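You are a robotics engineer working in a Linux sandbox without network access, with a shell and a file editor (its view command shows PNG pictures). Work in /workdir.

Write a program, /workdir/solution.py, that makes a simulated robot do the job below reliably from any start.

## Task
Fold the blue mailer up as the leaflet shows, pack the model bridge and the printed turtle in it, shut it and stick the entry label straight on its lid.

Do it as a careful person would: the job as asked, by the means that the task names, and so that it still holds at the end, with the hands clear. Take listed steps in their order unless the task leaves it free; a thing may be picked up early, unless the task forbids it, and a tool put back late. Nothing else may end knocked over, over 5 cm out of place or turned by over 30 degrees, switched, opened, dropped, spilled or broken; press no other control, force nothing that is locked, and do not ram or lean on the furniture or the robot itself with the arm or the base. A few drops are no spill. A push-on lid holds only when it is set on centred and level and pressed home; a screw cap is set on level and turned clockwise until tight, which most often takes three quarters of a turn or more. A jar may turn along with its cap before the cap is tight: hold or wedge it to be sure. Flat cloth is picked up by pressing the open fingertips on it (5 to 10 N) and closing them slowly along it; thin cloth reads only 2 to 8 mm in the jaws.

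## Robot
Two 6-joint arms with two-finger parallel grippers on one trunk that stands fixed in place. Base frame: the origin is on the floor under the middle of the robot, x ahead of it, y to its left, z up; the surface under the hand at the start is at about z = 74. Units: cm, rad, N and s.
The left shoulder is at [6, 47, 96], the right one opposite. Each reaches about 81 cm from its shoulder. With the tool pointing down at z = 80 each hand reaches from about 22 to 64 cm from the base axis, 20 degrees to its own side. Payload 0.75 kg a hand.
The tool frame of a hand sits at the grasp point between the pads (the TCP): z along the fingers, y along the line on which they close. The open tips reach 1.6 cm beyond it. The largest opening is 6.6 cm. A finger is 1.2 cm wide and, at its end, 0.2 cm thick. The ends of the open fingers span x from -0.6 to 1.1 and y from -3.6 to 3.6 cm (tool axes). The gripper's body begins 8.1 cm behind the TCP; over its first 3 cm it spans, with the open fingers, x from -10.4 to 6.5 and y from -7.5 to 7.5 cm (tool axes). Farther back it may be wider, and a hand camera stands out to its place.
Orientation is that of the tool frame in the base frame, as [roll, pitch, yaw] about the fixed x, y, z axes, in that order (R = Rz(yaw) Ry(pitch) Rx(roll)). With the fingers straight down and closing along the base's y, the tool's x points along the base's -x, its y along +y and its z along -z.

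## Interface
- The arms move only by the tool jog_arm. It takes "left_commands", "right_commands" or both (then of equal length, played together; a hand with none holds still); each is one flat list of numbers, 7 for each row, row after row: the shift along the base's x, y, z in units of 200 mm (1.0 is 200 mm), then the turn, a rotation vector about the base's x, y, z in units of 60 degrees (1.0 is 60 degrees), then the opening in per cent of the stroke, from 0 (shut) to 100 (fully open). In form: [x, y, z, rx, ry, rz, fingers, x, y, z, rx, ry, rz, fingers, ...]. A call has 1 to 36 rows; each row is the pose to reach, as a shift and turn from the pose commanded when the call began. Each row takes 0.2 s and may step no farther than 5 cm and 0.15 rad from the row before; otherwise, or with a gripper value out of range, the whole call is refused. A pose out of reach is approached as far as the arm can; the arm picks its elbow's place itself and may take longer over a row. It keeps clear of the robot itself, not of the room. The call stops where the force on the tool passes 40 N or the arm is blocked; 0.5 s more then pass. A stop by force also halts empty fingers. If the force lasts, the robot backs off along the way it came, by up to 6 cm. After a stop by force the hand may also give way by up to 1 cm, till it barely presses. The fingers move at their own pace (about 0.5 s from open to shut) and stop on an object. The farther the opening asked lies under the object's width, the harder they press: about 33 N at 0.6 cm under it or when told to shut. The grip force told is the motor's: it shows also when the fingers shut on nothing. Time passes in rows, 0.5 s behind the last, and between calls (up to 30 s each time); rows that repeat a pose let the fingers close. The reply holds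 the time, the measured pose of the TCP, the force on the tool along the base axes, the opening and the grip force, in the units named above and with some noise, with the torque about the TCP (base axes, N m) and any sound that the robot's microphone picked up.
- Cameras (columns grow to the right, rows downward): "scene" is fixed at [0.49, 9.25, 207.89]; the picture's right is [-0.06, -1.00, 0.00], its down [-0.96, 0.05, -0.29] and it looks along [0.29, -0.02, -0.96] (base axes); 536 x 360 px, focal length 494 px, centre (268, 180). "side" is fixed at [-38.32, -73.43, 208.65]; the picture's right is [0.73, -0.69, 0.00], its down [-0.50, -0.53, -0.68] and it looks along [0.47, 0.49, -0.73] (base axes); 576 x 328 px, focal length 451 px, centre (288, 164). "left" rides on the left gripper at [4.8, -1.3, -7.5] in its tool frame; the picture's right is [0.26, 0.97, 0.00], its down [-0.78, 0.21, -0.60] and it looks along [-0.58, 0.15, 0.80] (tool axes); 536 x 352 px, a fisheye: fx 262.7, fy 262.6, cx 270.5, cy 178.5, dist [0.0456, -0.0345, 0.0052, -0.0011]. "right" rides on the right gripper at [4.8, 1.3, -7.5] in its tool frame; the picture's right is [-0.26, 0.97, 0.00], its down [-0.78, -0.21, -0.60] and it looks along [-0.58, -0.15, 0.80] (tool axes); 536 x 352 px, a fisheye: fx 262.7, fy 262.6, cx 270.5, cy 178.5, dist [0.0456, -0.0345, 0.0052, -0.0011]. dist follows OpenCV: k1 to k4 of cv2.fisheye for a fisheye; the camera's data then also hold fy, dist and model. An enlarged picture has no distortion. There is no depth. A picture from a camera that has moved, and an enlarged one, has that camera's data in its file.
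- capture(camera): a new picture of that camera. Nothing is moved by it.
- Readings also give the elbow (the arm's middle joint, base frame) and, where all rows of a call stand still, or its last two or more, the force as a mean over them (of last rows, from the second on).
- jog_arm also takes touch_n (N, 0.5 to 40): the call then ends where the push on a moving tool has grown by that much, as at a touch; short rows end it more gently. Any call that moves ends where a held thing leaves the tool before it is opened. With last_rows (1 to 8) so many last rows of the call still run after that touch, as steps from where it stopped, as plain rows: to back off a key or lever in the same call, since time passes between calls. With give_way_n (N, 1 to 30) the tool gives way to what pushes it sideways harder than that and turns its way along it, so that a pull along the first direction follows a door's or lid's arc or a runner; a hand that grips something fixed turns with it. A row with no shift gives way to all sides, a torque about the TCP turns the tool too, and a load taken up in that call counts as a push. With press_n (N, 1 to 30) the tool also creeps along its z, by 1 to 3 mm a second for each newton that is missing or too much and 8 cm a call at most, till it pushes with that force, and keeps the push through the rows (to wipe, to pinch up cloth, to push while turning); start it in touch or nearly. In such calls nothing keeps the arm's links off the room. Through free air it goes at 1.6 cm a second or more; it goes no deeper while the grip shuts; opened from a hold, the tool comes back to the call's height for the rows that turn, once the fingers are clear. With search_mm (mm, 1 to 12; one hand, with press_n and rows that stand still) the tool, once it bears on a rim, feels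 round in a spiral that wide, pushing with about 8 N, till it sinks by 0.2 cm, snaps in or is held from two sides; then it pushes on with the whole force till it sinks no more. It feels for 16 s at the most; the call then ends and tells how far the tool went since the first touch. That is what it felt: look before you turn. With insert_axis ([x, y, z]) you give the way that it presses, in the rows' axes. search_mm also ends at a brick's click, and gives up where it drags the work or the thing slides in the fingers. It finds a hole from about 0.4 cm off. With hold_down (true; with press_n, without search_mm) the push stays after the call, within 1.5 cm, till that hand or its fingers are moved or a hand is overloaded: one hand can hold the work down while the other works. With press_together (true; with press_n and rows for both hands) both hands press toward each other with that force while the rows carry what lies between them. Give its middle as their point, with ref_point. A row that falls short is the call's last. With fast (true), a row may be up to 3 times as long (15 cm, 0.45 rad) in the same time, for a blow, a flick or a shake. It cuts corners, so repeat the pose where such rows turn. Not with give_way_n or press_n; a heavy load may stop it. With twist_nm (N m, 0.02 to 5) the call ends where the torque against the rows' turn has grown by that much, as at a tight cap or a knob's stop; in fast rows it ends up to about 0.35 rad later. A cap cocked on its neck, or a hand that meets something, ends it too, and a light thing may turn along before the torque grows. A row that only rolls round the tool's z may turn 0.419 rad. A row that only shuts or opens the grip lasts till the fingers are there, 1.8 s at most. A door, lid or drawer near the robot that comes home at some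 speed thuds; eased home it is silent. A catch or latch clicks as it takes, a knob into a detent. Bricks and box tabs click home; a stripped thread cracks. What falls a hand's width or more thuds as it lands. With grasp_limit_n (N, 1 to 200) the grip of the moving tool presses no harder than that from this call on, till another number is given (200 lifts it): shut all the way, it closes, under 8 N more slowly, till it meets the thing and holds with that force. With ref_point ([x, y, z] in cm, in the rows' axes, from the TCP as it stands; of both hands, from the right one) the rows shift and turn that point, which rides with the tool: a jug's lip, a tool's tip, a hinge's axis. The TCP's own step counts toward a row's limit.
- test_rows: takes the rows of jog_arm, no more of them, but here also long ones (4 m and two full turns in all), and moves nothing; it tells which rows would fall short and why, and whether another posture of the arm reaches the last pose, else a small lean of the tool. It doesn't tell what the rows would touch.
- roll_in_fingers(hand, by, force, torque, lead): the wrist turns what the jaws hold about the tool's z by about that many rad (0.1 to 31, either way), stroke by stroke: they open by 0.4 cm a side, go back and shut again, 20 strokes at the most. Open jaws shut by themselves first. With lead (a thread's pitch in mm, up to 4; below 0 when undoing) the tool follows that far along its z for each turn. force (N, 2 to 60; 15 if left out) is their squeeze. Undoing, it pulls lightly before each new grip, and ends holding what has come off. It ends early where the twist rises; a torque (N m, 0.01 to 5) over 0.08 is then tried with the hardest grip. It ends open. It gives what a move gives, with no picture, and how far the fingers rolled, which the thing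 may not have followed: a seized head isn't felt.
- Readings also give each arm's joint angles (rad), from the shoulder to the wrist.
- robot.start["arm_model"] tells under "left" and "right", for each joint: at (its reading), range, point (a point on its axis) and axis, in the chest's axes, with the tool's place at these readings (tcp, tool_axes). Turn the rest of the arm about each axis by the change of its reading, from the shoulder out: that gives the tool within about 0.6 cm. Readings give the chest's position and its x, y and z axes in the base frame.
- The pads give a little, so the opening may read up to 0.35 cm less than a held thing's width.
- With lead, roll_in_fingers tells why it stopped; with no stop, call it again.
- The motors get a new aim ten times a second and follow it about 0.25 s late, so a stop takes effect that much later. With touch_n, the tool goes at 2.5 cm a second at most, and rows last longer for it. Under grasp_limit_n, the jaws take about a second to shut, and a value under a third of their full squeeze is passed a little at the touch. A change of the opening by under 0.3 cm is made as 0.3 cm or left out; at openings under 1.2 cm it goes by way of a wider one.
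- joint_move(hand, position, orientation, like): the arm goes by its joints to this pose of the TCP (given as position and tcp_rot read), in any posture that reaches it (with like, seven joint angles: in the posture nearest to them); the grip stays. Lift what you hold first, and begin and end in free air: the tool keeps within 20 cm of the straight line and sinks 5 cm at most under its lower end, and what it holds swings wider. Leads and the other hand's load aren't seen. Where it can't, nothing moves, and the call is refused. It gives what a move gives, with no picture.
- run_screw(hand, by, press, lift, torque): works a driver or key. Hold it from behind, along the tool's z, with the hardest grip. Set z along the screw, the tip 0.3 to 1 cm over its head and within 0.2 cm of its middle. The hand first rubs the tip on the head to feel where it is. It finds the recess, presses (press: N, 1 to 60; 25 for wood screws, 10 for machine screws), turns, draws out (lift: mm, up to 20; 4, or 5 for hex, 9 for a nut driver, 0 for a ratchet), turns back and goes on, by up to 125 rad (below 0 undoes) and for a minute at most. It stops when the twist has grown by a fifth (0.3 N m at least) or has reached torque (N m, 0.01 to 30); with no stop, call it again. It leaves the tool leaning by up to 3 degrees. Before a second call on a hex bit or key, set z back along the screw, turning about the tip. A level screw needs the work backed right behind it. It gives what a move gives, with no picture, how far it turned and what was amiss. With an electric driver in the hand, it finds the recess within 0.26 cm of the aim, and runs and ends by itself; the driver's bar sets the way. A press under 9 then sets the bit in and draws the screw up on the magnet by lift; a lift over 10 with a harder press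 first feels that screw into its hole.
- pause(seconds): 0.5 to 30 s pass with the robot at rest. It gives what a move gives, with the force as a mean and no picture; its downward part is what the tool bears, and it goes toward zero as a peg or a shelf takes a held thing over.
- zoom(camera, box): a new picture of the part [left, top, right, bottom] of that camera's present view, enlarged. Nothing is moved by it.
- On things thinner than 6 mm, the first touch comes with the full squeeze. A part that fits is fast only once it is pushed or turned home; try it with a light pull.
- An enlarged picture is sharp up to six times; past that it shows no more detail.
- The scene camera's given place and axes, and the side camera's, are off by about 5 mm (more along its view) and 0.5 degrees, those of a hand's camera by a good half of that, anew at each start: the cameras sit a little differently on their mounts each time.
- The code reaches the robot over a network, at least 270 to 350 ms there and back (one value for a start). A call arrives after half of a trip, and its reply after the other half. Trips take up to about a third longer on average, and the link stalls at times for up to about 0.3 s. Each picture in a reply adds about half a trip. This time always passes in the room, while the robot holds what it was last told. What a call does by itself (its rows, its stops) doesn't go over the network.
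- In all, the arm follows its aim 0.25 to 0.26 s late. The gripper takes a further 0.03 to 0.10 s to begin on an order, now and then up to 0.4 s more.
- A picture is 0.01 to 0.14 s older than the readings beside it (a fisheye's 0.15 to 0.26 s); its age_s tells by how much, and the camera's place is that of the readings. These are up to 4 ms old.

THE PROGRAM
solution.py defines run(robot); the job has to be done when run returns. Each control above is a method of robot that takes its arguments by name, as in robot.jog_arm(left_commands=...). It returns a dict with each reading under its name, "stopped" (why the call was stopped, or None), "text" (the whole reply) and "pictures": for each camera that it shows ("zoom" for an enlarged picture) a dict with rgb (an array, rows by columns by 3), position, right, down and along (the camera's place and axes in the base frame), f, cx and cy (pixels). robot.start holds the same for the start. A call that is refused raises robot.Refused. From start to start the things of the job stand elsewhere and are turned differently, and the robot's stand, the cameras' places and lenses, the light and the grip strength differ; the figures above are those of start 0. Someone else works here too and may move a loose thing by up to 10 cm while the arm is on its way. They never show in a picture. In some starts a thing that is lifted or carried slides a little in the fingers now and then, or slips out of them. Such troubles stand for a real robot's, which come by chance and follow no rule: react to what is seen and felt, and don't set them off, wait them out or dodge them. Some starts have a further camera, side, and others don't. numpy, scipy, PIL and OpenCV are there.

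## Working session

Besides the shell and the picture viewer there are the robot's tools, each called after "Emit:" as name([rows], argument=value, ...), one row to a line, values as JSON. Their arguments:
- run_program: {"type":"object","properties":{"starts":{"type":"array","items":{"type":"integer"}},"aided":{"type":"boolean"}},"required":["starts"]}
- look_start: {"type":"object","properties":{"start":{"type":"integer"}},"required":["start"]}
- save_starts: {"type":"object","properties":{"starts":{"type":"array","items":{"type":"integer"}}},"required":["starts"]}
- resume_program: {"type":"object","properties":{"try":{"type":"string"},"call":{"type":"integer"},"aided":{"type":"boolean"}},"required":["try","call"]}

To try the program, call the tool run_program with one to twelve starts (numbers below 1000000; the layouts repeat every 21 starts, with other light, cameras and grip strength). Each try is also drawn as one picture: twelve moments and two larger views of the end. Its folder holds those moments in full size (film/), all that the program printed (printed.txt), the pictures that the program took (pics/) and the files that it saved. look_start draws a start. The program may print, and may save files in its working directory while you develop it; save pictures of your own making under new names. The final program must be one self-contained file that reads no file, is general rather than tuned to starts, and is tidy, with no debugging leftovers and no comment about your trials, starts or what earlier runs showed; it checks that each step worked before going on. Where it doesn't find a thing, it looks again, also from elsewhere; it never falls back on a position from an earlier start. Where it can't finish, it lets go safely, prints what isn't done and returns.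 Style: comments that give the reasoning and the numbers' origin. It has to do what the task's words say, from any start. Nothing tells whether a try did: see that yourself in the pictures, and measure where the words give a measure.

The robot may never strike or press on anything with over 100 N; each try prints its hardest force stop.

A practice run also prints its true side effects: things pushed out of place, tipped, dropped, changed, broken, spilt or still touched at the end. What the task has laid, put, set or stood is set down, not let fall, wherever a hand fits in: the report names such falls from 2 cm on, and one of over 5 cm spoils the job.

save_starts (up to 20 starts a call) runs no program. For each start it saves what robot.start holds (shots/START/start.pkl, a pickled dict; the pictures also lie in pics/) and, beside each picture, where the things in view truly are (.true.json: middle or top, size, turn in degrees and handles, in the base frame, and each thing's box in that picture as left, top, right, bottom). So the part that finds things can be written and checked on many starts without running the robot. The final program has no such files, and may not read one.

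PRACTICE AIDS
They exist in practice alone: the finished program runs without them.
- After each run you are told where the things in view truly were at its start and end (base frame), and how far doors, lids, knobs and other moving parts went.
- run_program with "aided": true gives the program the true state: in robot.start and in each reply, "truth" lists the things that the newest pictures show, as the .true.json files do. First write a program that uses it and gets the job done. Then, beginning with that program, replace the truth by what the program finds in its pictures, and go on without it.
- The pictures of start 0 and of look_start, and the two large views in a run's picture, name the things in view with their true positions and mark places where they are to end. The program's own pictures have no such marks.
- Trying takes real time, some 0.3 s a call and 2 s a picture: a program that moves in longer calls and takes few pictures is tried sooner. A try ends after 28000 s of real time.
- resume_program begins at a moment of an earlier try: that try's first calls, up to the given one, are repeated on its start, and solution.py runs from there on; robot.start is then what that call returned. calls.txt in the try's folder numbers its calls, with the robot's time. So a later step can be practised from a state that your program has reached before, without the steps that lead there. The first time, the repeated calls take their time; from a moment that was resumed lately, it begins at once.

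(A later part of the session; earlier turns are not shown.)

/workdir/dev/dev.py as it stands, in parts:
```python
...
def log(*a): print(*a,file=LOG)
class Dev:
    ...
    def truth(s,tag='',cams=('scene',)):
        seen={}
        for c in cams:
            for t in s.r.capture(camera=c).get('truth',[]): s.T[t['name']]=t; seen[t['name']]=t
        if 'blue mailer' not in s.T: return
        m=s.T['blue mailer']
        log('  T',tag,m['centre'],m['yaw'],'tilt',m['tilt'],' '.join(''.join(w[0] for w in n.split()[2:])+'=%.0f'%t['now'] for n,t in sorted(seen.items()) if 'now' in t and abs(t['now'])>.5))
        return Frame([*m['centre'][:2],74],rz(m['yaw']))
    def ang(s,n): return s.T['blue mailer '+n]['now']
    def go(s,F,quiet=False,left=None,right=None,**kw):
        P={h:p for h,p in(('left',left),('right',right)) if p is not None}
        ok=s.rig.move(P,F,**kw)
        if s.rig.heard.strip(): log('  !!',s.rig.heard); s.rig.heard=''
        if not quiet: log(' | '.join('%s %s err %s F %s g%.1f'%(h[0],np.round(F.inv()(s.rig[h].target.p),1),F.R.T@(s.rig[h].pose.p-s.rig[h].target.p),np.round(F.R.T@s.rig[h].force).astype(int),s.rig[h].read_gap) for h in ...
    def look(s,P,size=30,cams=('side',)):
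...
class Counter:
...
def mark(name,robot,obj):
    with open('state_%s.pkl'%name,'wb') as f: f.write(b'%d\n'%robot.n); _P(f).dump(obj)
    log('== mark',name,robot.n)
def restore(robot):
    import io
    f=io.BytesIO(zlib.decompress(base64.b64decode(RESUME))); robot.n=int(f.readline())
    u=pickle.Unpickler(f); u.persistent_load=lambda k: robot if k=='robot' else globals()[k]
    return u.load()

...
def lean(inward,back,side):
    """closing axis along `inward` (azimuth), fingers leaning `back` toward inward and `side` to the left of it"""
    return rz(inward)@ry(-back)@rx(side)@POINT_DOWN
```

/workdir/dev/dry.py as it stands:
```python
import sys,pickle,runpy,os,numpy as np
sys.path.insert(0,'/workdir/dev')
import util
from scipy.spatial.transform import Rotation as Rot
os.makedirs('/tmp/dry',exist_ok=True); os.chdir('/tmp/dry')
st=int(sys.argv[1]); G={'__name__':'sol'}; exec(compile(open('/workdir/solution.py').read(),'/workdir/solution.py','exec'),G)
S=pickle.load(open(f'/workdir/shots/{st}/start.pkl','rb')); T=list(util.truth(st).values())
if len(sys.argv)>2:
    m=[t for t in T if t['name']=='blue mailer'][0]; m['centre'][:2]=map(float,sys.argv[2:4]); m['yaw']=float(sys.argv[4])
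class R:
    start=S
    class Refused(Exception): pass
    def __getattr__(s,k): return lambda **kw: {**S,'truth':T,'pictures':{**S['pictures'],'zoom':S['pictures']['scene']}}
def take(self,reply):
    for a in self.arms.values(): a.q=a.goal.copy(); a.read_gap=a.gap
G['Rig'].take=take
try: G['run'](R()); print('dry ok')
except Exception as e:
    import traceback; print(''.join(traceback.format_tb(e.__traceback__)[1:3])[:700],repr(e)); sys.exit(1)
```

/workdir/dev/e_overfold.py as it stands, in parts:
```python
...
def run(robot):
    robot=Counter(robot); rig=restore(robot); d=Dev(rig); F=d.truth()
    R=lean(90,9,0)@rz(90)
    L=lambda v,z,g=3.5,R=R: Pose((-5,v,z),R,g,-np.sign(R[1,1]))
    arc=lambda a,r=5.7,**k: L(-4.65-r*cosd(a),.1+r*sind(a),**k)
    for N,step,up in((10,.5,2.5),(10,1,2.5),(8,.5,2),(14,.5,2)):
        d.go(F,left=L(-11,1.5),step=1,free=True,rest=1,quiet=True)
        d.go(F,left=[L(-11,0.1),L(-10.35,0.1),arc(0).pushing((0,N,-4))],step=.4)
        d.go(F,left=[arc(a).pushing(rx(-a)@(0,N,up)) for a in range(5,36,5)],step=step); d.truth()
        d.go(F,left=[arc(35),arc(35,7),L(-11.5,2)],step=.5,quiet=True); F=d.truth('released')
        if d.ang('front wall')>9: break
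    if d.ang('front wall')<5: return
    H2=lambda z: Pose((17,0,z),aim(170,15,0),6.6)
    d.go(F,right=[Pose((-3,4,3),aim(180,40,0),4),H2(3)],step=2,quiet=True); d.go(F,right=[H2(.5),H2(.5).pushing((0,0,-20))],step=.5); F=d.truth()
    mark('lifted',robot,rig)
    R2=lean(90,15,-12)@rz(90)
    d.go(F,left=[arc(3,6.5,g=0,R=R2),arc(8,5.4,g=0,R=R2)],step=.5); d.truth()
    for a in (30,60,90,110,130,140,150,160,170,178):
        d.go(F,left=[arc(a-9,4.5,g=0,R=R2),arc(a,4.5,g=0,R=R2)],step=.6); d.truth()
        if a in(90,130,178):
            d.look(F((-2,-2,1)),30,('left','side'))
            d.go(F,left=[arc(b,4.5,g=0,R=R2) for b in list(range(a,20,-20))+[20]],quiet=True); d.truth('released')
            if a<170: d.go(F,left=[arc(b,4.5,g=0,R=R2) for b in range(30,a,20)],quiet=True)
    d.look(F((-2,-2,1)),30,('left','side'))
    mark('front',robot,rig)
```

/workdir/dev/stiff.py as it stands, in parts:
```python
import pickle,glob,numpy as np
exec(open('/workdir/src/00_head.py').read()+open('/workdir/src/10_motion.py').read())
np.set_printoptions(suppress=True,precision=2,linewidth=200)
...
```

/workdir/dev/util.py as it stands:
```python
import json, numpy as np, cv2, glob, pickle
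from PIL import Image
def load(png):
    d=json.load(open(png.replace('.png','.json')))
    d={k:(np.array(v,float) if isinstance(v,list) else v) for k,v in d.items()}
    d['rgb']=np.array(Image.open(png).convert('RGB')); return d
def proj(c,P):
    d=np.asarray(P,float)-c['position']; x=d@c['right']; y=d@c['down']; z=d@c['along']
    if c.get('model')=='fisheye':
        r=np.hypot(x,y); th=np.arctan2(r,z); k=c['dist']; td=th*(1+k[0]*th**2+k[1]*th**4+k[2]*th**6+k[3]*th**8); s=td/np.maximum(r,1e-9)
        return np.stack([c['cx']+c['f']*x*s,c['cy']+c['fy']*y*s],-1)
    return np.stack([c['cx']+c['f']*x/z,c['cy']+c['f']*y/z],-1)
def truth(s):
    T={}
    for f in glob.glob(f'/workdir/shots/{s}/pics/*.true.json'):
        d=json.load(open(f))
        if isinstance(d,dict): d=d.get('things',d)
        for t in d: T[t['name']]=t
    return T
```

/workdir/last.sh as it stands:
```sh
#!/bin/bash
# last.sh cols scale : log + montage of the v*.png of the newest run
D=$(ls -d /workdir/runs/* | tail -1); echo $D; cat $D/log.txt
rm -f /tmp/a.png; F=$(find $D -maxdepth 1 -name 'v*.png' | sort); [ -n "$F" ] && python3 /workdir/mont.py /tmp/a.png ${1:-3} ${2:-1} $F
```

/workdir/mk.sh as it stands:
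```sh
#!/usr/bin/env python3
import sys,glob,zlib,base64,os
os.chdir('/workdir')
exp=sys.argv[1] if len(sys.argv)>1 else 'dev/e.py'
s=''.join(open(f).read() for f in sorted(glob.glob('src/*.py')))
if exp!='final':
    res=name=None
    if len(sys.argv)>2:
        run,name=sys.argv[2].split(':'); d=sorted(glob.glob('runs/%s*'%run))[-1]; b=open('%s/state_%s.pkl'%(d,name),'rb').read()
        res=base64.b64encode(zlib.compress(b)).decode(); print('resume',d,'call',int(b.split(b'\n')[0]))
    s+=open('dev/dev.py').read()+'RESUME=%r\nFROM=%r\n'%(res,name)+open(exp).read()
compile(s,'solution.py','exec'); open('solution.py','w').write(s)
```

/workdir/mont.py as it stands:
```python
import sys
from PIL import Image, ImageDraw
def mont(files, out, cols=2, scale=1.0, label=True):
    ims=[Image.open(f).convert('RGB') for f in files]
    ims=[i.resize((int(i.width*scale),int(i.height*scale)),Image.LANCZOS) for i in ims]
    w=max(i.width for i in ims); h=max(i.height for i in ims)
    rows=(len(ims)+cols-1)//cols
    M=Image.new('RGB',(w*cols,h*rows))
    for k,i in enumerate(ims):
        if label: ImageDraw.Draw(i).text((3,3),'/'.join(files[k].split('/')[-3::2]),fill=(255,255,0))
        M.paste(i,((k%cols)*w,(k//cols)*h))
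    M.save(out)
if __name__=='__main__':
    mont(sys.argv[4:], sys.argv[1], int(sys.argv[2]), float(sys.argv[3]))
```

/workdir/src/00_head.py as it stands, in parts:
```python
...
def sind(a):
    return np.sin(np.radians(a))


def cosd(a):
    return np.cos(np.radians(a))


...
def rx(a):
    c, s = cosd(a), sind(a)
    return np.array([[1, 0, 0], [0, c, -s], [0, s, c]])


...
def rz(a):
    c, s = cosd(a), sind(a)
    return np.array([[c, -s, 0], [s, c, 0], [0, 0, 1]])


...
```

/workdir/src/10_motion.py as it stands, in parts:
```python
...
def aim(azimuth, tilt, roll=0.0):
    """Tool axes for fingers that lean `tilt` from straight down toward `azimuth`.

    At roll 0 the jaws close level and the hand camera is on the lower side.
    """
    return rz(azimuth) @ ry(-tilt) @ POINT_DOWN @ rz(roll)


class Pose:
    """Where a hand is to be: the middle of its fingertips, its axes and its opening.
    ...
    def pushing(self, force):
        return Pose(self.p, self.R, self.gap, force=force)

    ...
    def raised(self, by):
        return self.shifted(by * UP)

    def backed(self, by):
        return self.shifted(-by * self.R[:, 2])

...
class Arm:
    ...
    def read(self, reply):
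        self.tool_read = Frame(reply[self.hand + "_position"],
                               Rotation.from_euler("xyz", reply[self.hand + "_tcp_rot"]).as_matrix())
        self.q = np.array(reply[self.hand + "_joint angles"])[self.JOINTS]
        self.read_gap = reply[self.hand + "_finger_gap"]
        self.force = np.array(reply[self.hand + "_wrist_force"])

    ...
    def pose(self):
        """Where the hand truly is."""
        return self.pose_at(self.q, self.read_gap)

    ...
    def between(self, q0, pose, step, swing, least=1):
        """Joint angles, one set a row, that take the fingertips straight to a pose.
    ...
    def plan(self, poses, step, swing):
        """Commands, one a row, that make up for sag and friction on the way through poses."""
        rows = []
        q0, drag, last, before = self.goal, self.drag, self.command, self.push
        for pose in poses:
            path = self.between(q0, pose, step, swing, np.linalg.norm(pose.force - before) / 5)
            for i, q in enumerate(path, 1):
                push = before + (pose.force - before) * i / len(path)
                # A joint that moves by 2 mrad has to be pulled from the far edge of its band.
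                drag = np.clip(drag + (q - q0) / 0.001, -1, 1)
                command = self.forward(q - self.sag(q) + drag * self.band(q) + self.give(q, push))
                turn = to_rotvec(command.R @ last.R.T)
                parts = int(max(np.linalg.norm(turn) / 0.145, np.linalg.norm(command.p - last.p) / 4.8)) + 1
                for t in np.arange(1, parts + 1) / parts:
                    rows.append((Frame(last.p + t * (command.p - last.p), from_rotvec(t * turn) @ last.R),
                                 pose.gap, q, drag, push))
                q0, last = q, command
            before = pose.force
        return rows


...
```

Emit:
resume_program(try="023_start12", call=41, aided=true)

```text
start 12: the program ran to its end; ended at 85 s after 9 calls; force stops 0; side effects: cp box is still touched; picture: runs/028_start12/film.png
truly, at the start (base frame, cm): blue mailer middle [38.9, 7.0, 74.1], turned -106.0 degrees; model bridge middle [53.2, 34.7, 74.9], turned 105.0 degrees; blue mailer inside top [39.3, 6.9, 74.3], turned -106.0 degrees; printed turtle middle [43.7, 44.1, 74.8], turned 39.0 degrees; entry label middle [61.0, -20.6, 81.5], turned -99.0 degrees; blue mailer left inner wall middle [43.9, 24.3, 74.1], turned to -0.0 degrees (shut 90.0, open 0.0); blue mailer left wall top middle [43.1, 21.3, 74.1], turned to -0.0 degrees (shut 90.0, open 0.0); blue mailer left front ear middle [34.8, 19.1, 74.1], turned to -0.0 degrees (shut 90.0, open 0.0); blue mailer right front ear middle [28.9, -1.0, 74.1], turned to -0.0 degrees (shut 90.0, open 0.0); blue mailer left outer wall middle [42.2, 18.2, 74.1], turned to -0.0 degrees (shut 90.0, open 0.0); blue mailer right outer wall middle [35.6, -4.2, 74.1], turned to -0.0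 degrees (shut 90.0, open 0.0); blue mailer right wall top middle [34.7, -7.3, 74.1], turned to -0.0 degrees (shut 90.0, open 0.0); blue mailer right inner wall middle [33.9, -10.3, 74.1], turned to -0.0 degrees (shut 90.0, open 0.0); blue mailer front wall middle [31.7, 9.1, 74.1], turned to 0.0 degrees (shut 90.0, open 0.0); blue mailer right back ear middle [43.0, -5.1, 74.1], turned to 0.0 degrees (shut 90.0, open 0.0); blue mailer left back ear middle [48.9, 15.0, 74.1], turned to 0.0 degrees (shut 90.0, open 0.0)
truly, at the end (base frame, cm): blue mailer middle [41.9, -0.1, 74.1], turned -91.0 degrees; model bridge middle [53.2, 34.7, 74.9], turned 105.0 degrees; blue mailer inside top [42.3, -0.1, 74.3], turned -91.0 degrees; printed turtle middle [43.7, 44.1, 74.8], turned 39.0 degrees; entry label middle [61.0, -20.6, 81.5], turned -99.0 degrees; blue mailer front wall middle [34.5, 0.1, 74.2], turned to 1.2 degrees (shut 90.0, open 0.0); blue mailer left front ear middle [34.8, 10.6, 74.2], turned to 0.0 degrees (shut 90.0, open 0.0); blue mailer left outer wall middle [42.2, 11.6, 74.2], turned to 0.0 degrees (shut 90.0, open 0.0); blue mailer back wall middle [49.4, -0.2, 74.2], turned to 0.0 degrees (shut 90.0, open 0.0); blue mailer left wall top middle [42.3, 14.8, 74.2], turned to -0.0 degrees (shut 90.0, open 0.0); blue mailer left back ear middle [49.5, 10.3, 74.2], turned to 0.0 degrees (shut 90.0, open 0.0); blue mailer left inner wall middle [42.3, 17.9, 74.2], turned to 0.0 degrees (shut 90.0, open 0.0); blue mailer right front ear middle [34.3, -10.4, 74.2], turned to 0.0 degrees (shut 90.0, open 0.0); blue mailer right outer wall middle [41.7, -11.8, 74.2], turned to 0.4 degrees (shut 90.0, open 0.0); blue mailer right back ear middle [49.0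, -10.7, 74.2], turned to 0.0 degrees (shut 90.0, open 0.0); blue mailer lid middle [56.8, -0.4, 74.2], turned to -0.0 degrees (shut 90.0, open 0.0)
truly, parts that move: blue mailer left inner wall turns from 90 (shut) to 0 (open) degrees: -0 at the start, -0 to -0 on the way, 0 at the end; blue mailer left wall top turns from 90 (shut) to 0 (open) degrees: -0 at the start, -0 to -0 on the way, -0 at the end; blue mailer left front ear turns from 90 (shut) to 0 (open) degrees: -0 at the start, -0 to -0 on the way, 0 at the end; blue mailer right front ear turns from 90 (shut) to 0 (open) degrees: -0 at the start, -0 to -0 on the way, 0 at the end; blue mailer left outer wall turns from 90 (shut) to 0 (open) degrees: -0 at the start, -0 to -0 on the way, 0 at the end; blue mailer right outer wall turns from 90 (shut) to 0 (open) degrees: -0 at the start, -0 to 0.4 on the way, 0.4 at the end; blue mailer right wall top turns from 90 (shut) to 0 (open) degrees: -0 at the start, -0 to -0 on the way, -0 at the end; blue mailer right inner wall turns from 90 (shut) to 0 (open) degrees: -0 at the start, -0 to -0 on the way, -0 at the end
```

```bash
cd /workdir && ./last.sh 3 .7
```

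```text
/workdir/runs/028_start12
  T  [41.4, 0.5, 74.1] -89.0 tilt 0 
r [-2.5  1.5  0.8] err [ 0.01  0.19 -0.05] F [ 0  0 24] g1.0
l [-6.  -8.6  0.4] err [-0.11 -0.05  0.07] F [ -9 -18  10] g3.8 | r [-2.5  1.5  0.8] err [-2.22 -2.97  0.01] F [-3  2 24] g1.0
l [-6.  -5.8  5.3] err [-1.2   1.84  0.04] F [-3 -3 -1] g3.5
  T  [41.9, -0.1, 74.1] -91.0 tilt 0 fw=1
```

View /tmp/a.png

```text
The path /tmp/a.png does not exist. Please provide a valid path.
```

```bash
cd /workdir && ls runs/028_start12/film runs/028_start12/pics | head -40; python3 -c "
from PIL import Image
print(Image.open('runs/028_start12/film.png').size)"
```

```text
runs/028_start12/film:
00_67s.png
01_69s.png
02_69s.png
03_70s.png
04_70s.png
05_77s.png
06_77s.png
07_84s.png
08_84s.png
09_85s.png
10_85s.png
11_85s.png

runs/028_start12/pics:
059_scene.json
059_scene.png
060_side.json
060_side.png
061_scene.json
061_scene.png
069_scene.json
069_scene.png
(1280, 1000)
```

View /workdir/runs/028_start12/film.png

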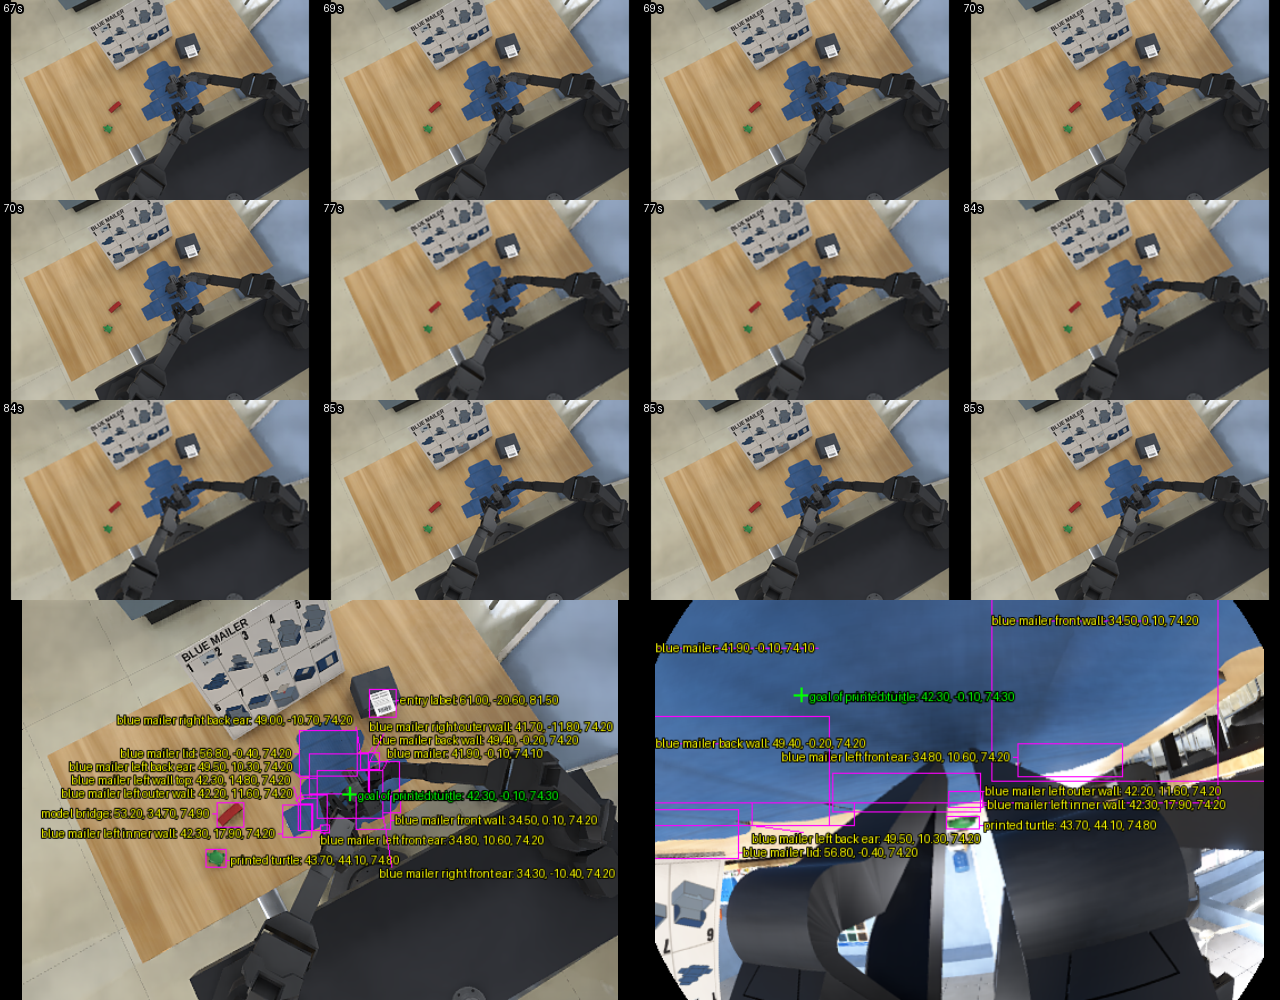

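```bash
cd /workdir && cat > dev/e.py <<'E'
def run(robot):
    robot=Counter(robot); rig=restore(robot); d=Dev(rig); F=d.truth()
    L=Pose((-12,0,.45),aim(0,10,0),6.6)
    d.go(F,left=L.raised(6),right=Pose((3,0,5),aim(180,40,0),4),swing=True,step=2,quiet=True,free=True,rest=1)
    d.go(F,left=[L,L.pushing((0,0,-30))],quiet=True)
    for tilt,roll,g in((48,0,1),(48,0,4),(40,0,1),(40,0,4),(25,0,0),(25,0,4),(10,0,0),(25,90,0),(45,90,0)):
        H=Pose((5,0,.4+(.55 if roll==0 else .25)*sind(tilt)),aim(180,tilt,roll),g)
        d.go(F,right=H.raised(2),quiet=True,free=True,rest=1)
        d.go(F,right=[H,H.pushing((0,0,-12))],step=.5,quiet=True)
        out=[]; p0=rig['right'].pose.p
        for f in (3,6,9,12):
            d.go(F,right=H.pushing((-f*.6,-f*.8,-12)),quiet=True)
            e=F.R.T@(rig['right'].pose.p-p0); out.append('%.2f %s'%(np.linalg.norm(e[:2]),np.round(F.R.T@rig['right'].force).astype(int)))
            if np.linalg.norm(e)>1: break
        log((tilt,roll,g),'z %.2f'%(p0[2]-74),' | '.join(out))
        d.go(F,right=[H.pushing((0,0,-12)),H,H.raised(2)],quiet=True); F=d.truth()
E
./mk.sh dev/e.py 023:held && python3 dev/dry.py 12 41.4 .4 -89
```

```text
resume runs/023_start12 call 41
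dry ok
```

Emit:
resume_program(try="023_start12", call=41, aided=true)

```text
start 12: the program ran to its end; ended at 175 s after 73 calls; force stops 0; side effects: cp box left side is still touched; picture: runs/029_start12/film.png
truly, at the start (base frame, cm): blue mailer middle [38.9, 7.0, 74.1], turned -106.0 degrees; model bridge middle [53.2, 34.7, 74.9], turned 105.0 degrees; blue mailer inside top [39.3, 6.9, 74.3], turned -106.0 degrees; printed turtle middle [43.7, 44.1, 74.8], turned 39.0 degrees; entry label middle [61.0, -20.6, 81.5], turned -99.0 degrees; blue mailer left inner wall middle [43.9, 24.3, 74.1], turned to -0.0 degrees (shut 90.0, open 0.0); blue mailer left wall top middle [43.1, 21.3, 74.1], turned to -0.0 degrees (shut 90.0, open 0.0); blue mailer left front ear middle [34.8, 19.1, 74.1], turned to -0.0 degrees (shut 90.0, open 0.0); blue mailer right front ear middle [28.9, -1.0, 74.1], turned to -0.0 degrees (shut 90.0, open 0.0); blue mailer left outer wall middle [42.2, 18.2, 74.1], turned to -0.0 degrees (shut 90.0, open 0.0); blue mailer right outer wall middle [35.6, -4.2, 74.1], turned to -0.0 degrees (shut 90.0, open 0.0); blue mailer right wall top middle [34.7, -7.3, 74.1], turned to -0.0 degrees (shut 90.0, open 0.0); blue mailer right inner wall middle [33.9, -10.3, 74.1], turned to -0.0 degrees (shut 90.0, open 0.0); blue mailer front wall middle [31.7, 9.1, 74.1], turned to 0.0 degrees (shut 90.0, open 0.0); blue mailer right back ear middle [43.0, -5.1, 74.1], turned to 0.0 degrees (shut 90.0, open 0.0); blue mailer left back ear middle [48.9, 15.0, 74.1], turned to 0.0 degrees (shut 90.0, open 0.0)
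truly, at the end (base frame, cm): blue mailer middle [40.3, -1.2, 74.2], turned -88.0 degrees; model bridge middle [53.2, 34.7, 74.9], turned 105.0 degrees; blue mailer inside top [40.7, -1.2, 74.3], turned -88.0 degrees; printed turtle middle [43.7, 44.1, 74.8], turned 39.0 degrees; entry label middle [61.0, -20.6, 81.5], turned -99.0 degrees; blue mailer left wall top middle [39.8, 13.7, 74.1], turned to 1.0 degrees (shut 90.0, open 0.0); blue mailer left outer wall middle [39.9, 10.5, 74.1], turned to -0.1 degrees (shut 90.0, open 0.0); blue mailer left inner wall middle [39.7, 16.8, 74.2], turned to 0.0 degrees (shut 90.0, open 0.0); blue mailer right outer wall middle [40.6, -12.9, 74.2], turned to 0.0 degrees (shut 90.0, open 0.0); blue mailer left back ear middle [47.3, 9.5, 74.2], turned to 0.0 degrees (shut 90.0, open 0.0); blue mailer right back ear middle [47.9, -11.5, 74.2], turned to 0.0 degrees (shut 90.0, open 0.0); blue mailer right front ear middle [33.2, -11.9, 74.2], turned to 0.0 degrees (shut 90.0, open 0.0); blue mailer left front ear middle [32.6, 9.1, 74.2], turned to 0.0 degrees (shut 90.0, open 0.0); blue mailer right wall top middle [40.7, -16.1, 74.2], turned to -0.0 degrees (shut 90.0, open 0.0); blue mailer back wall middle [47.8, -1.0, 74.2], turned to 0.0 degrees (shut 90.0, open 0.0); blue mailer front wall middle [32.8, -1.4, 74.2], turned to 0.0 degrees (shut 90.0, open 0.0)
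truly, parts that move: blue mailer left inner wall turns from 90 (shut) to 0 (open) degrees: -0 at the start, -0 to -0 on the way, 0 at the end; blue mailer left wall top turns from 90 (shut) to 0 (open) degrees: -0 at the start, -0 to 1 on the way, 1 at the end; blue mailer left front ear turns from 90 (shut) to 0 (open) degrees: -0 at the start, -0 to -0 on the way, 0 at the end; blue mailer right front ear turns from 90 (shut) to 0 (open) degrees: -0 at the start, -0 to -0 on the way, 0 at the end; blue mailer left outer wall turns from 90 (shut) to 0 (open) degrees: -0 at the start, -0.1 to -0 on the way, -0.1 at the end; blue mailer right outer wall turns from 90 (shut) to 0 (open) degrees: -0 at the start, -0 to -0 on the way, 0 at the end; blue mailer right wall top turns from 90 (shut) to 0 (open) degrees: -0 at the start, -0 to -0 on the way, -0 at the end; blue mailer right inner wall turns from 90 (shut) to 0 (open) degrees: -0 at the start, -0 to -0 on the way, -0 at the end
```

```bash
cd /workdir && ./last.sh 3 .7
```

```text
/workdir/runs/029_start12
  T  [41.4, 0.5, 74.1] -89.0 tilt 0 
(48, 0, 1) z 0.82 0.72 [ 1 -4 13] | 2.20 [ 2 -3 13]
  T  [40.3, -1.2, 74.2] -88.0 tilt 0 lwt=1
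(48, 0, 4) z 0.75 0.85 [ 0  1 11] | 1.95 [ 1 -2 14]
  T  [40.3, -1.2, 74.2] -88.0 tilt 0 lwt=1
(40, 0, 1) z 0.71 0.06 [ 4 -3 11] | 0.06 [ 6  1 13] | 0.02 [ 8  3 14] | 1.14 [ 5  5 13]
  T  [40.3, -1.2, 74.2] -88.0 tilt 0 lwt=1
(40, 0, 4) z 0.68 0.00 [ 6 -1 16] | 0.02 [ 8  2 17] | 0.09 [10  2 17] | 0.63 [ 9  3 15]
  T  [40.3, -1.2, 74.2] -88.0 tilt 0 lwt=1
(25, 0, 0) z 0.60 0.08 [ 2  3 16] | 0.09 [ 6  0 11] | 0.08 [ 5  6 14] | 0.57 [ 6  9 14]
  T  [40.3, -1.2, 74.2] -88.0 tilt 0 lwt=1
(25, 0, 4) z 0.56 0.00 [ 6 -1 16] | 0.00 [ 9 -2 15] | 0.13 [10  1 14] | 1.53 [ 8  1 16]
  T  [40.3, -1.2, 74.2] -88.0 tilt 0 lwt=1
(10, 0, 0) z 0.38 0.03 [ 5  0 16] | 0.03 [ 6  2 16] | 0.05 [10  3 15] | 0.05 [ 7  8 17]
  T  [40.3, -1.2, 74.2] -88.0 tilt 0 lwt=1
(25, 90, 0) z 0.35 0.08 [10 -6 17] | 0.05 [ 6  0 12] | 0.01 [ 8  1 14] | 0.85 [ 7  3 14]
  T  [40.2, -1.2, 74.2] -88.0 tilt 0 lwt=1
(45, 90, 0) z 0.31 0.01 [ 4 -2 11] | 0.01 [ 7  0 12] | 0.23 [ 6  2 11] | 1.19 [ 5  5 11]
  T  [40.3, -1.2, 74.2] -88.0 tilt 0 lwt=1
```

```bash
cd /workdir
python3 - <<'E'
s=open('src/10_motion.py').read()
s=s.replace('''            path = self.between(q0, pose, step, swing, np.linalg.norm(pose.force - before) / 5)
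            for i, q in enumerate(path, 1):
                push = before + (pose.force - before) * i / len(path)
''','''            ramp = int(np.ceil(np.linalg.norm(pose.force - before) / 5))
            if pose.force.any():
                path = self.between(q0, pose, step, swing, ramp)
                ramp = len(path)
            else:                                     # stop pushing before leaving, or the work is dragged
                path = [q0] * ramp + self.between(q0, pose, step, swing)
            for i, q in enumerate(path, 1):
                push = pose.force if i >= ramp else before + (pose.force - before) * i / ramp
''')
open('src/10_motion.py','w').write(s)
E
cat > dev/e.py <<'E'
def run(robot):
    robot=Counter(robot); rig=restore(robot); d=Dev(rig); F=d.truth()
    R=lean(90,9,-5)@rz(90); L=lambda v,z,g=3.5: Pose((-5.5,v,z),R,g,-np.sign(R[1,1]))
    arc=lambda a,r=5.7,**k: L(-4.65-r*cosd(a),.1+r*sind(a),**k)
    H=Pose((-2.5,1.5,.7),aim(180,41,0),1.5)
    d.go(F,right=[Pose((-3,4,3),aim(180,40,0),4),H.raised(2),H,H.pushing((0,0,-25))],step=.7)
    N=16
    d.go(F,left=L(-11,1.5),step=1,free=True,rest=1,quiet=True)
    d.go(F,left=[L(-11,0.1),L(-10.35,0.1).pushing((0,2,-3))],step=.4,quiet=True)
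    d.go(F,left=arc(0).pushing((0,N,-4)),right=H.pushing((0,-N*.6,-25)))
    d.go(F,left=[arc(a).pushing(rx(-a)@(0,np.interp(a,[30,60],[N,4]),min(.45*a,6))) for a in range(4,61,4)],step=.5); d.truth()
    if d.ang('front wall')<9: return
    mark('up',robot,rig)
    for a in (70,80,90,100,110,120,130,140,150,160,170,178):
        if a==80: R=lean(90,9,-20)@rz(90)
        if a==140: d.go(F,right=[H,H.backed(12)])
        d.go(F,left=arc(a-3,4.9).pushing(rx(-a)@(0,0,8)),step=.5); d.truth()
        if a in(90,130,178): d.look(F((-2,-2,1)),30,('left','side'))
    d.go(F,left=[arc(b,4.9) for b in list(range(170,30,-10))],quiet=True); d.truth('released')
E
./mk.sh dev/e.py 023:held && python3 dev/dry.py 12 41.4 .4 -89
```

```text
resume runs/023_start12 call 41
dry ok
```

Emit:
resume_program(try="023_start12", call=41, aided=true)

```text
start 12: the program ran to its end; ended at 86 s after 9 calls; force stops 0; side effects: cp box is still touched; picture: runs/030_start12/film.png
truly, at the start (base frame, cm): blue mailer middle [38.9, 7.0, 74.1], turned -106.0 degrees; model bridge middle [53.2, 34.7, 74.9], turned 105.0 degrees; blue mailer inside top [39.3, 6.9, 74.3], turned -106.0 degrees; printed turtle middle [43.7, 44.1, 74.8], turned 39.0 degrees; entry label middle [61.0, -20.6, 81.5], turned -99.0 degrees; blue mailer left inner wall middle [43.9, 24.3, 74.1], turned to -0.0 degrees (shut 90.0, open 0.0); blue mailer left wall top middle [43.1, 21.3, 74.1], turned to -0.0 degrees (shut 90.0, open 0.0); blue mailer left front ear middle [34.8, 19.1, 74.1], turned to -0.0 degrees (shut 90.0, open 0.0); blue mailer right front ear middle [28.9, -1.0, 74.1], turned to -0.0 degrees (shut 90.0, open 0.0); blue mailer left outer wall middle [42.2, 18.2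, 74.1], turned to -0.0 degrees (shut 90.0, open 0.0); blue mailer right outer wall middle [35.6, -4.2, 74.1], turned to -0.0 degrees (shut 90.0, open 0.0); blue mailer right wall top middle [34.7, -7.3, 74.1], turned to -0.0 degrees (shut 90.0, open 0.0); blue mailer right inner wall middle [33.9, -10.3, 74.1], turned to -0.0 degrees (shut 90.0, open 0.0); blue mailer front wall middle [31.7, 9.1, 74.1], turned to 0.0 degrees (shut 90.0, open 0.0); blue mailer right back ear middle [43.0, -5.1, 74.1], turned to 0.0 degrees (shut 90.0, open 0.0); blue mailer left back ear middle [48.9, 15.0, 74.1], turned to 0.0 degrees (shut 90.0, open 0.0)
truly, at the end (base frame, cm): blue mailer middle [41.5, 0.6, 74.1], turned -90.0 degrees; model bridge middle [53.2, 34.7, 74.9], turned 105.0 degrees; blue mailer inside top [41.9, 0.6, 74.3], turned -90.0 degrees; printed turtle middle [43.7, 44.1, 74.8], turned 39.0 degrees; entry label middle [61.0, -20.6, 81.5], turned -99.0 degrees; blue mailer back wall middle [49.1, 0.6, 74.2], turned to 0.0 degrees (shut 90.0, open 0.0); blue mailer left front ear middle [34.1, 11.0, 74.2], turned to 0.0 degrees (shut 90.0, open 0.0); blue mailer front wall middle [34.1, 0.5, 74.2], turned to 0.0 degrees (shut 90.0, open 0.0); blue mailer left outer wall middle [41.4, 12.3, 74.2], turned to 0.1 degrees (shut 90.0, open 0.0); blue mailer left back ear middle [48.8, 11.1, 74.2], turned to 0.1 degrees (shut 90.0, open 0.0); blue mailer left wall top middle [41.4, 15.5, 74.2], turned to -0.0 degrees (shut 90.0, open 0.0); blue mailer right outer wall middle [41.6, -11.1, 74.2], turned to 0.2 degrees (shut 90.0, open 0.0); blue mailer right back ear middle [49.0, -9.8, 74.2], turned to 0.1 degrees (shut 90.0, open 0.0); blue mailer lid middle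 [56.4, 0.7, 74.2], turned to -0.0 degrees (shut 90.0, open 0.0); blue mailer left inner wall middle [41.4, 18.6, 74.2], turned to 0.0 degrees (shut 90.0, open 0.0); blue mailer right front ear middle [34.3, -10.0, 74.2], turned to 0.0 degrees (shut 90.0, open 0.0)
truly, parts that move: blue mailer left inner wall turns from 90 (shut) to 0 (open) degrees: -0 at the start, -0 to -0 on the way, 0 at the end; blue mailer left wall top turns from 90 (shut) to 0 (open) degrees: -0 at the start, -0 to -0 on the way, -0 at the end; blue mailer left front ear turns from 90 (shut) to 0 (open) degrees: -0 at the start, -0 to -0 on the way, 0 at the end; blue mailer right front ear turns from 90 (shut) to 0 (open) degrees: -0 at the start, -0 to -0 on the way, 0 at the end; blue mailer left outer wall turns from 90 (shut) to 0 (open) degrees: -0 at the start, -0 to 0.1 on the way, 0.1 at the end; blue mailer right outer wall turns from 90 (shut) to 0 (open) degrees: -0 at the start, -0 to 0.2 on the way, 0.2 at the end; blue mailer right wall top turns from 90 (shut) to 0 (open) degrees: -0 at the start, -0 to -0 on the way, -0 at the end; blue mailer right inner wall turns from 90 (shut) to 0 (open) degrees: -0 at the start, -0 to -0 on the way, -0 at the end
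```

```bash
cd /workdir && ./last.sh 3 .7
```

```text
/workdir/runs/030_start12
  T  [41.4, 0.5, 74.1] -89.0 tilt 0 
r [-2.5  1.5  0.7] err [-0.04  0.18  0.11] F [ 3 -2 25] g1.5
l [-5.5 -8.6  0.4] err [-0.18  0.38  0.1 ] F [ -7 -16   6] g3.7 | r [-2.5  1.5  0.7] err [-0.03  0.15  0.03] F [ 6  6 27] g1.5
l [-5.5 -5.8  5.3] err [-0.97  1.97  0.45] F [-5 -4  0] g3.5
  T  [41.5, 0.6, 74.1] -90.0 tilt 0 
```

```bash
cd /workdir && python3 - <<'E'
s=open('dev/e.py').read()
a=s.index("    N=16"); b=s.index("    if d.ang('front wall')<9")
s=s[:a]+'''    for N in (24,24,20,16):
        d.go(F,left=L(-11,1.5),step=1,free=True,rest=1,quiet=True)
        d.go(F,left=[L(-11,0.1),L(-10.35,0.1).pushing((0,2,-3))],step=.4,quiet=True)
        d.go(F,left=arc(0).pushing((0,N,-4)),right=H.pushing((0,-N*.7,-27)))
        d.go(F,left=[arc(a).pushing(rx(-a)@(0,np.interp(a,[20,36],[N,14]),min(.45*a,6))) for a in range(4,37,4)],step=.5); d.truth()
        if d.ang('front wall')>9: break
        d.go(F,left=[arc(36,7),L(-11.5,2)],right=H.pushing((0,0,-25)),step=.5,quiet=True); F=d.truth('released')
    d.go(F,left=[arc(a).pushing(rx(-a)@(0,np.interp(a,[36,60],[14,4]),7)) for a in range(40,61,4)],right=H.pushing((0,-8,-27)),step=.5); d.truth()
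'''+s[b:]
s=s.replace("lean(90,9,-5)","lean(90,9,0)")
open('dev/e.py','w').write(s)
E
./mk.sh dev/e.py 023:held && python3 dev/dry.py 12 41.4 .4 -89
```

```text
resume runs/023_start12 call 41
dry ok
```

Emit:
resume_program(try="023_start12", call=41, aided=true)

```text
start 12: the program ran to its end; ended at 122 s after 44 calls; force stops 1, the hardest at 40 N; side effects: none; picture: runs/031_start12/film.png
truly, at the start (base frame, cm): blue mailer middle [38.9, 7.0, 74.1], turned -106.0 degrees; model bridge middle [53.2, 34.7, 74.9], turned 105.0 degrees; blue mailer inside top [39.3, 6.9, 74.3], turned -106.0 degrees; printed turtle middle [43.7, 44.1, 74.8], turned 39.0 degrees; entry label middle [61.0, -20.6, 81.5], turned -99.0 degrees; blue mailer left inner wall middle [43.9, 24.3, 74.1], turned to -0.0 degrees (shut 90.0, open 0.0); blue mailer left wall top middle [43.1, 21.3, 74.1], turned to -0.0 degrees (shut 90.0, open 0.0); blue mailer left front ear middle [34.8, 19.1, 74.1], turned to -0.0 degrees (shut 90.0, open 0.0); blue mailer right front ear middle [28.9, -1.0, 74.1], turned to -0.0 degrees (shut 90.0, open 0.0); blue mailer left outer wall middle [42.2, 18.2, 74.1], turned to -0.0 degrees (shut 90.0, open 0.0); blue mailer right outer wall middle [35.6, -4.2, 74.1], turned to -0.0 degrees (shut 90.0, open 0.0); blue mailer right wall top middle [34.7, -7.3, 74.1], turned to -0.0 degrees (shut 90.0, open 0.0); blue mailer right inner wall middle [33.9, -10.3, 74.1], turned to -0.0 degrees (shut 90.0, open 0.0); blue mailer front wall middle [31.7, 9.1, 74.1], turned to 0.0 degrees (shut 90.0, open 0.0); blue mailer right back ear middle [43.0, -5.1, 74.1], turned to 0.0 degrees (shut 90.0, open 0.0); blue mailer left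 back ear middle [48.9, 15.0, 74.1], turned to 0.0 degrees (shut 90.0, open 0.0)
truly, at the end (base frame, cm): blue mailer middle [40.9, -2.0, 74.2], turned -88.0 degrees; model bridge middle [53.2, 34.7, 74.9], turned 105.0 degrees; blue mailer inside top [41.3, -2.0, 74.3], turned -88.0 degrees; printed turtle middle [43.7, 44.1, 74.8], turned 39.0 degrees; entry label middle [61.0, -20.6, 81.5], turned -99.0 degrees; blue mailer left front ear middle [33.4, 8.3, 75.1], turned to 0.0 degrees (shut 90.0, open 0.0); blue mailer back wall middle [48.4, -1.7, 74.1], turned to 0.0 degrees (shut 90.0, open 0.0); blue mailer front wall middle [33.6, -2.2, 75.2], turned to 21.3 degrees (shut 90.0, open 0.0); blue mailer left outer wall middle [40.5, 9.7, 74.2], turned to 0.0 degrees (shut 90.0, open 0.0); blue mailer left wall top middle [40.4, 12.9, 74.2], turned to -0.0 degrees (shut 90.0, open 0.0); blue mailer right outer wall middle [41.3, -13.7, 74.2], turned to 0.0 degrees (shut 90.0, open 0.0); blue mailer right back ear middle [48.6, -12.2, 74.2], turned to 0.0 degrees (shut 90.0, open 0.0); blue mailer right front ear middle [34.1, -12.7, 75.1], turned to 0.0 degrees (shut 90.0, open 0.0); blue mailer left inner wall middle [40.3, 16.0, 74.2], turned to 0.0 degrees (shut 90.0, open 0.0); blue mailer left back ear middle [47.9, 8.8, 74.2], turned to 0.0 degrees (shut 90.0, open 0.0); blue mailer right wall top middle [41.4, -16.9, 74.2], turned to -0.0 degrees (shut 90.0, open 0.0)
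truly, parts that move: blue mailer left inner wall turns from 90 (shut) to 0 (open) degrees: -0 at the start, -0 to -0 on the way, 0 at the end; blue mailer left wall top turns from 90 (shut) to 0 (open) degrees: -0 at the start, -0 to -0 on the way, -0 at the end; blue mailer left front ear turns from 90 (shut) to 0 (open) degrees: -0 at the start, -0 to -0 on the way, 0 at the end; blue mailer right front ear turns from 90 (shut) to 0 (open) degrees: -0 at the start, -0 to -0 on the way, 0 at the end; blue mailer left outer wall turns from 90 (shut) to 0 (open) degrees: -0 at the start, -0 to -0 on the way, 0 at the end; blue mailer right outer wall turns from 90 (shut) to 0 (open) degrees: -0 at the start, -0 to -0 on the way, 0 at the end; blue mailer right wall top turns from 90 (shut) to 0 (open) degrees: -0 at the start, -0 to -0 on the way, -0 at the end; blue mailer right inner wall turns from 90 (shut) to 0 (open) degrees: -0 at the start, -0 to -0 on the way, -0 at the end
```

```bash
cd /workdir && ./last.sh 3 .7
```

```text
/workdir/runs/031_start12
  T  [41.4, 0.5, 74.1] -89.0 tilt 0 
r [-2.5  1.5  0.7] err [-0.04  0.18  0.11] F [ 3 -2 25] g1.5
l [-5.5 -8.6  0.4] err [-0.28  0.45  0.07] F [  1 -18   7] g3.9 | r [-2.5  1.5  0.7] err [ 0.01  0.15 -0.  ] F [ 8 10 30] g1.5
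l [-5.5 -7.5  3.7] err [-0.31  0.38  0.07] F [  0 -12  -2] g3.7
  T  [41.5, 0.6, 74.1] -89.0 tilt 0 fw=36
l [-5.5 -5.8  5.3] err [-1.37  2.38  0.37] F [-7 -5  2] g3.5 | r [-2.5  1.5  0.7] err [-0.05  0.2   0.08] F [ 7  1 30] g1.4
  T  [41.5, 0.6, 74.1] -89.0 tilt 0 fw=21
== mark up 52
l [-5.5 -4.8  4.9] err [-1.13  2.03  0.59] F [-6 -4  2] g3.5
  T  [41.5, 0.6, 74.1] -89.0 tilt 0 fw=21
l [-5.5 -4.   5.1] err [-0.99  1.89  0.48] F [ 6  5 -3] g3.5
  T  [41.5, 0.6, 74.1] -89.0 tilt 0 fw=21
l [-5.5 -3.2  5.3] err [-1.21  2.    0.4 ] F [-6 -5  1] g3.5
  T  [41.5, 0.6, 74.1] -89.0 tilt 0 fw=21
l [-5.5 -2.3  5.2] err [-1.17  1.81  0.24] F [-4 -3  1] g3.5
  T  [41.5, 0.6, 74.1] -89.0 tilt 0 fw=21
l [-5.5 -1.5  5.1] err [-1.42  1.64 -0.09] F [-5 -6  1] g3.5
  T  [41.5, 0.6, 74.1] -89.0 tilt 0 fw=21
l [-5.5 -0.7  4.7] err [-1.35  1.52 -0.18] F [-4 -5  2] g3.5
  T  [41.5, 0.6, 74.1] -89.0 tilt 0 fw=21
l [-5.5  0.   4.3] err [-1.01  1.3   0.15] F [-7 -8  5] g3.5
  T  [41.5, 0.6, 74.1] -89.0 tilt 0 fw=21
  !! stopped in row 16 (right hand): the force on the tool passed its limit at 40 N (the readings are from after the stop); the commanded pose is now the measured one
r [2.9 0.1 1.1] err [0. 0. 0.] F [ 4 -5  2] g1.5
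l [-5.5  0.7  3.7] err [-0.97  1.26  0.23] F [-4 -5  2] g3.5
  T  [40.8, -1.9, 74.1] -88.0 tilt 0 fw=21
l [-5.5  1.2  3. ] err [-0.78  0.93  0.16] F [-4 -5  2] g3.5
  T  [40.8, -1.9, 74.1] -88.0 tilt 0 fw=21
l [-5.5  1.6  2.3] err [-0.68  0.73  0.  ] F [-4 -5  2] g3.5
  T  [40.8, -1.9, 74.1] -88.0 tilt 0 fw=21
l [-5.5  1.9  1.5] err [-0.64  0.51 -0.  ] F [-5 -4  3] g3.5
  T  [40.8, -1.9, 74.1] -88.0 tilt 0 fw=21
l [-5.5  2.   0.8] err [-0.41  0.38  0.13] F [-6 -5  5] g3.5
  T  [40.8, -1.9, 74.1] -88.0 tilt 0 fw=21
  T released [40.9, -2.0, 74.2] -88.0 tilt 0 fw=21
```

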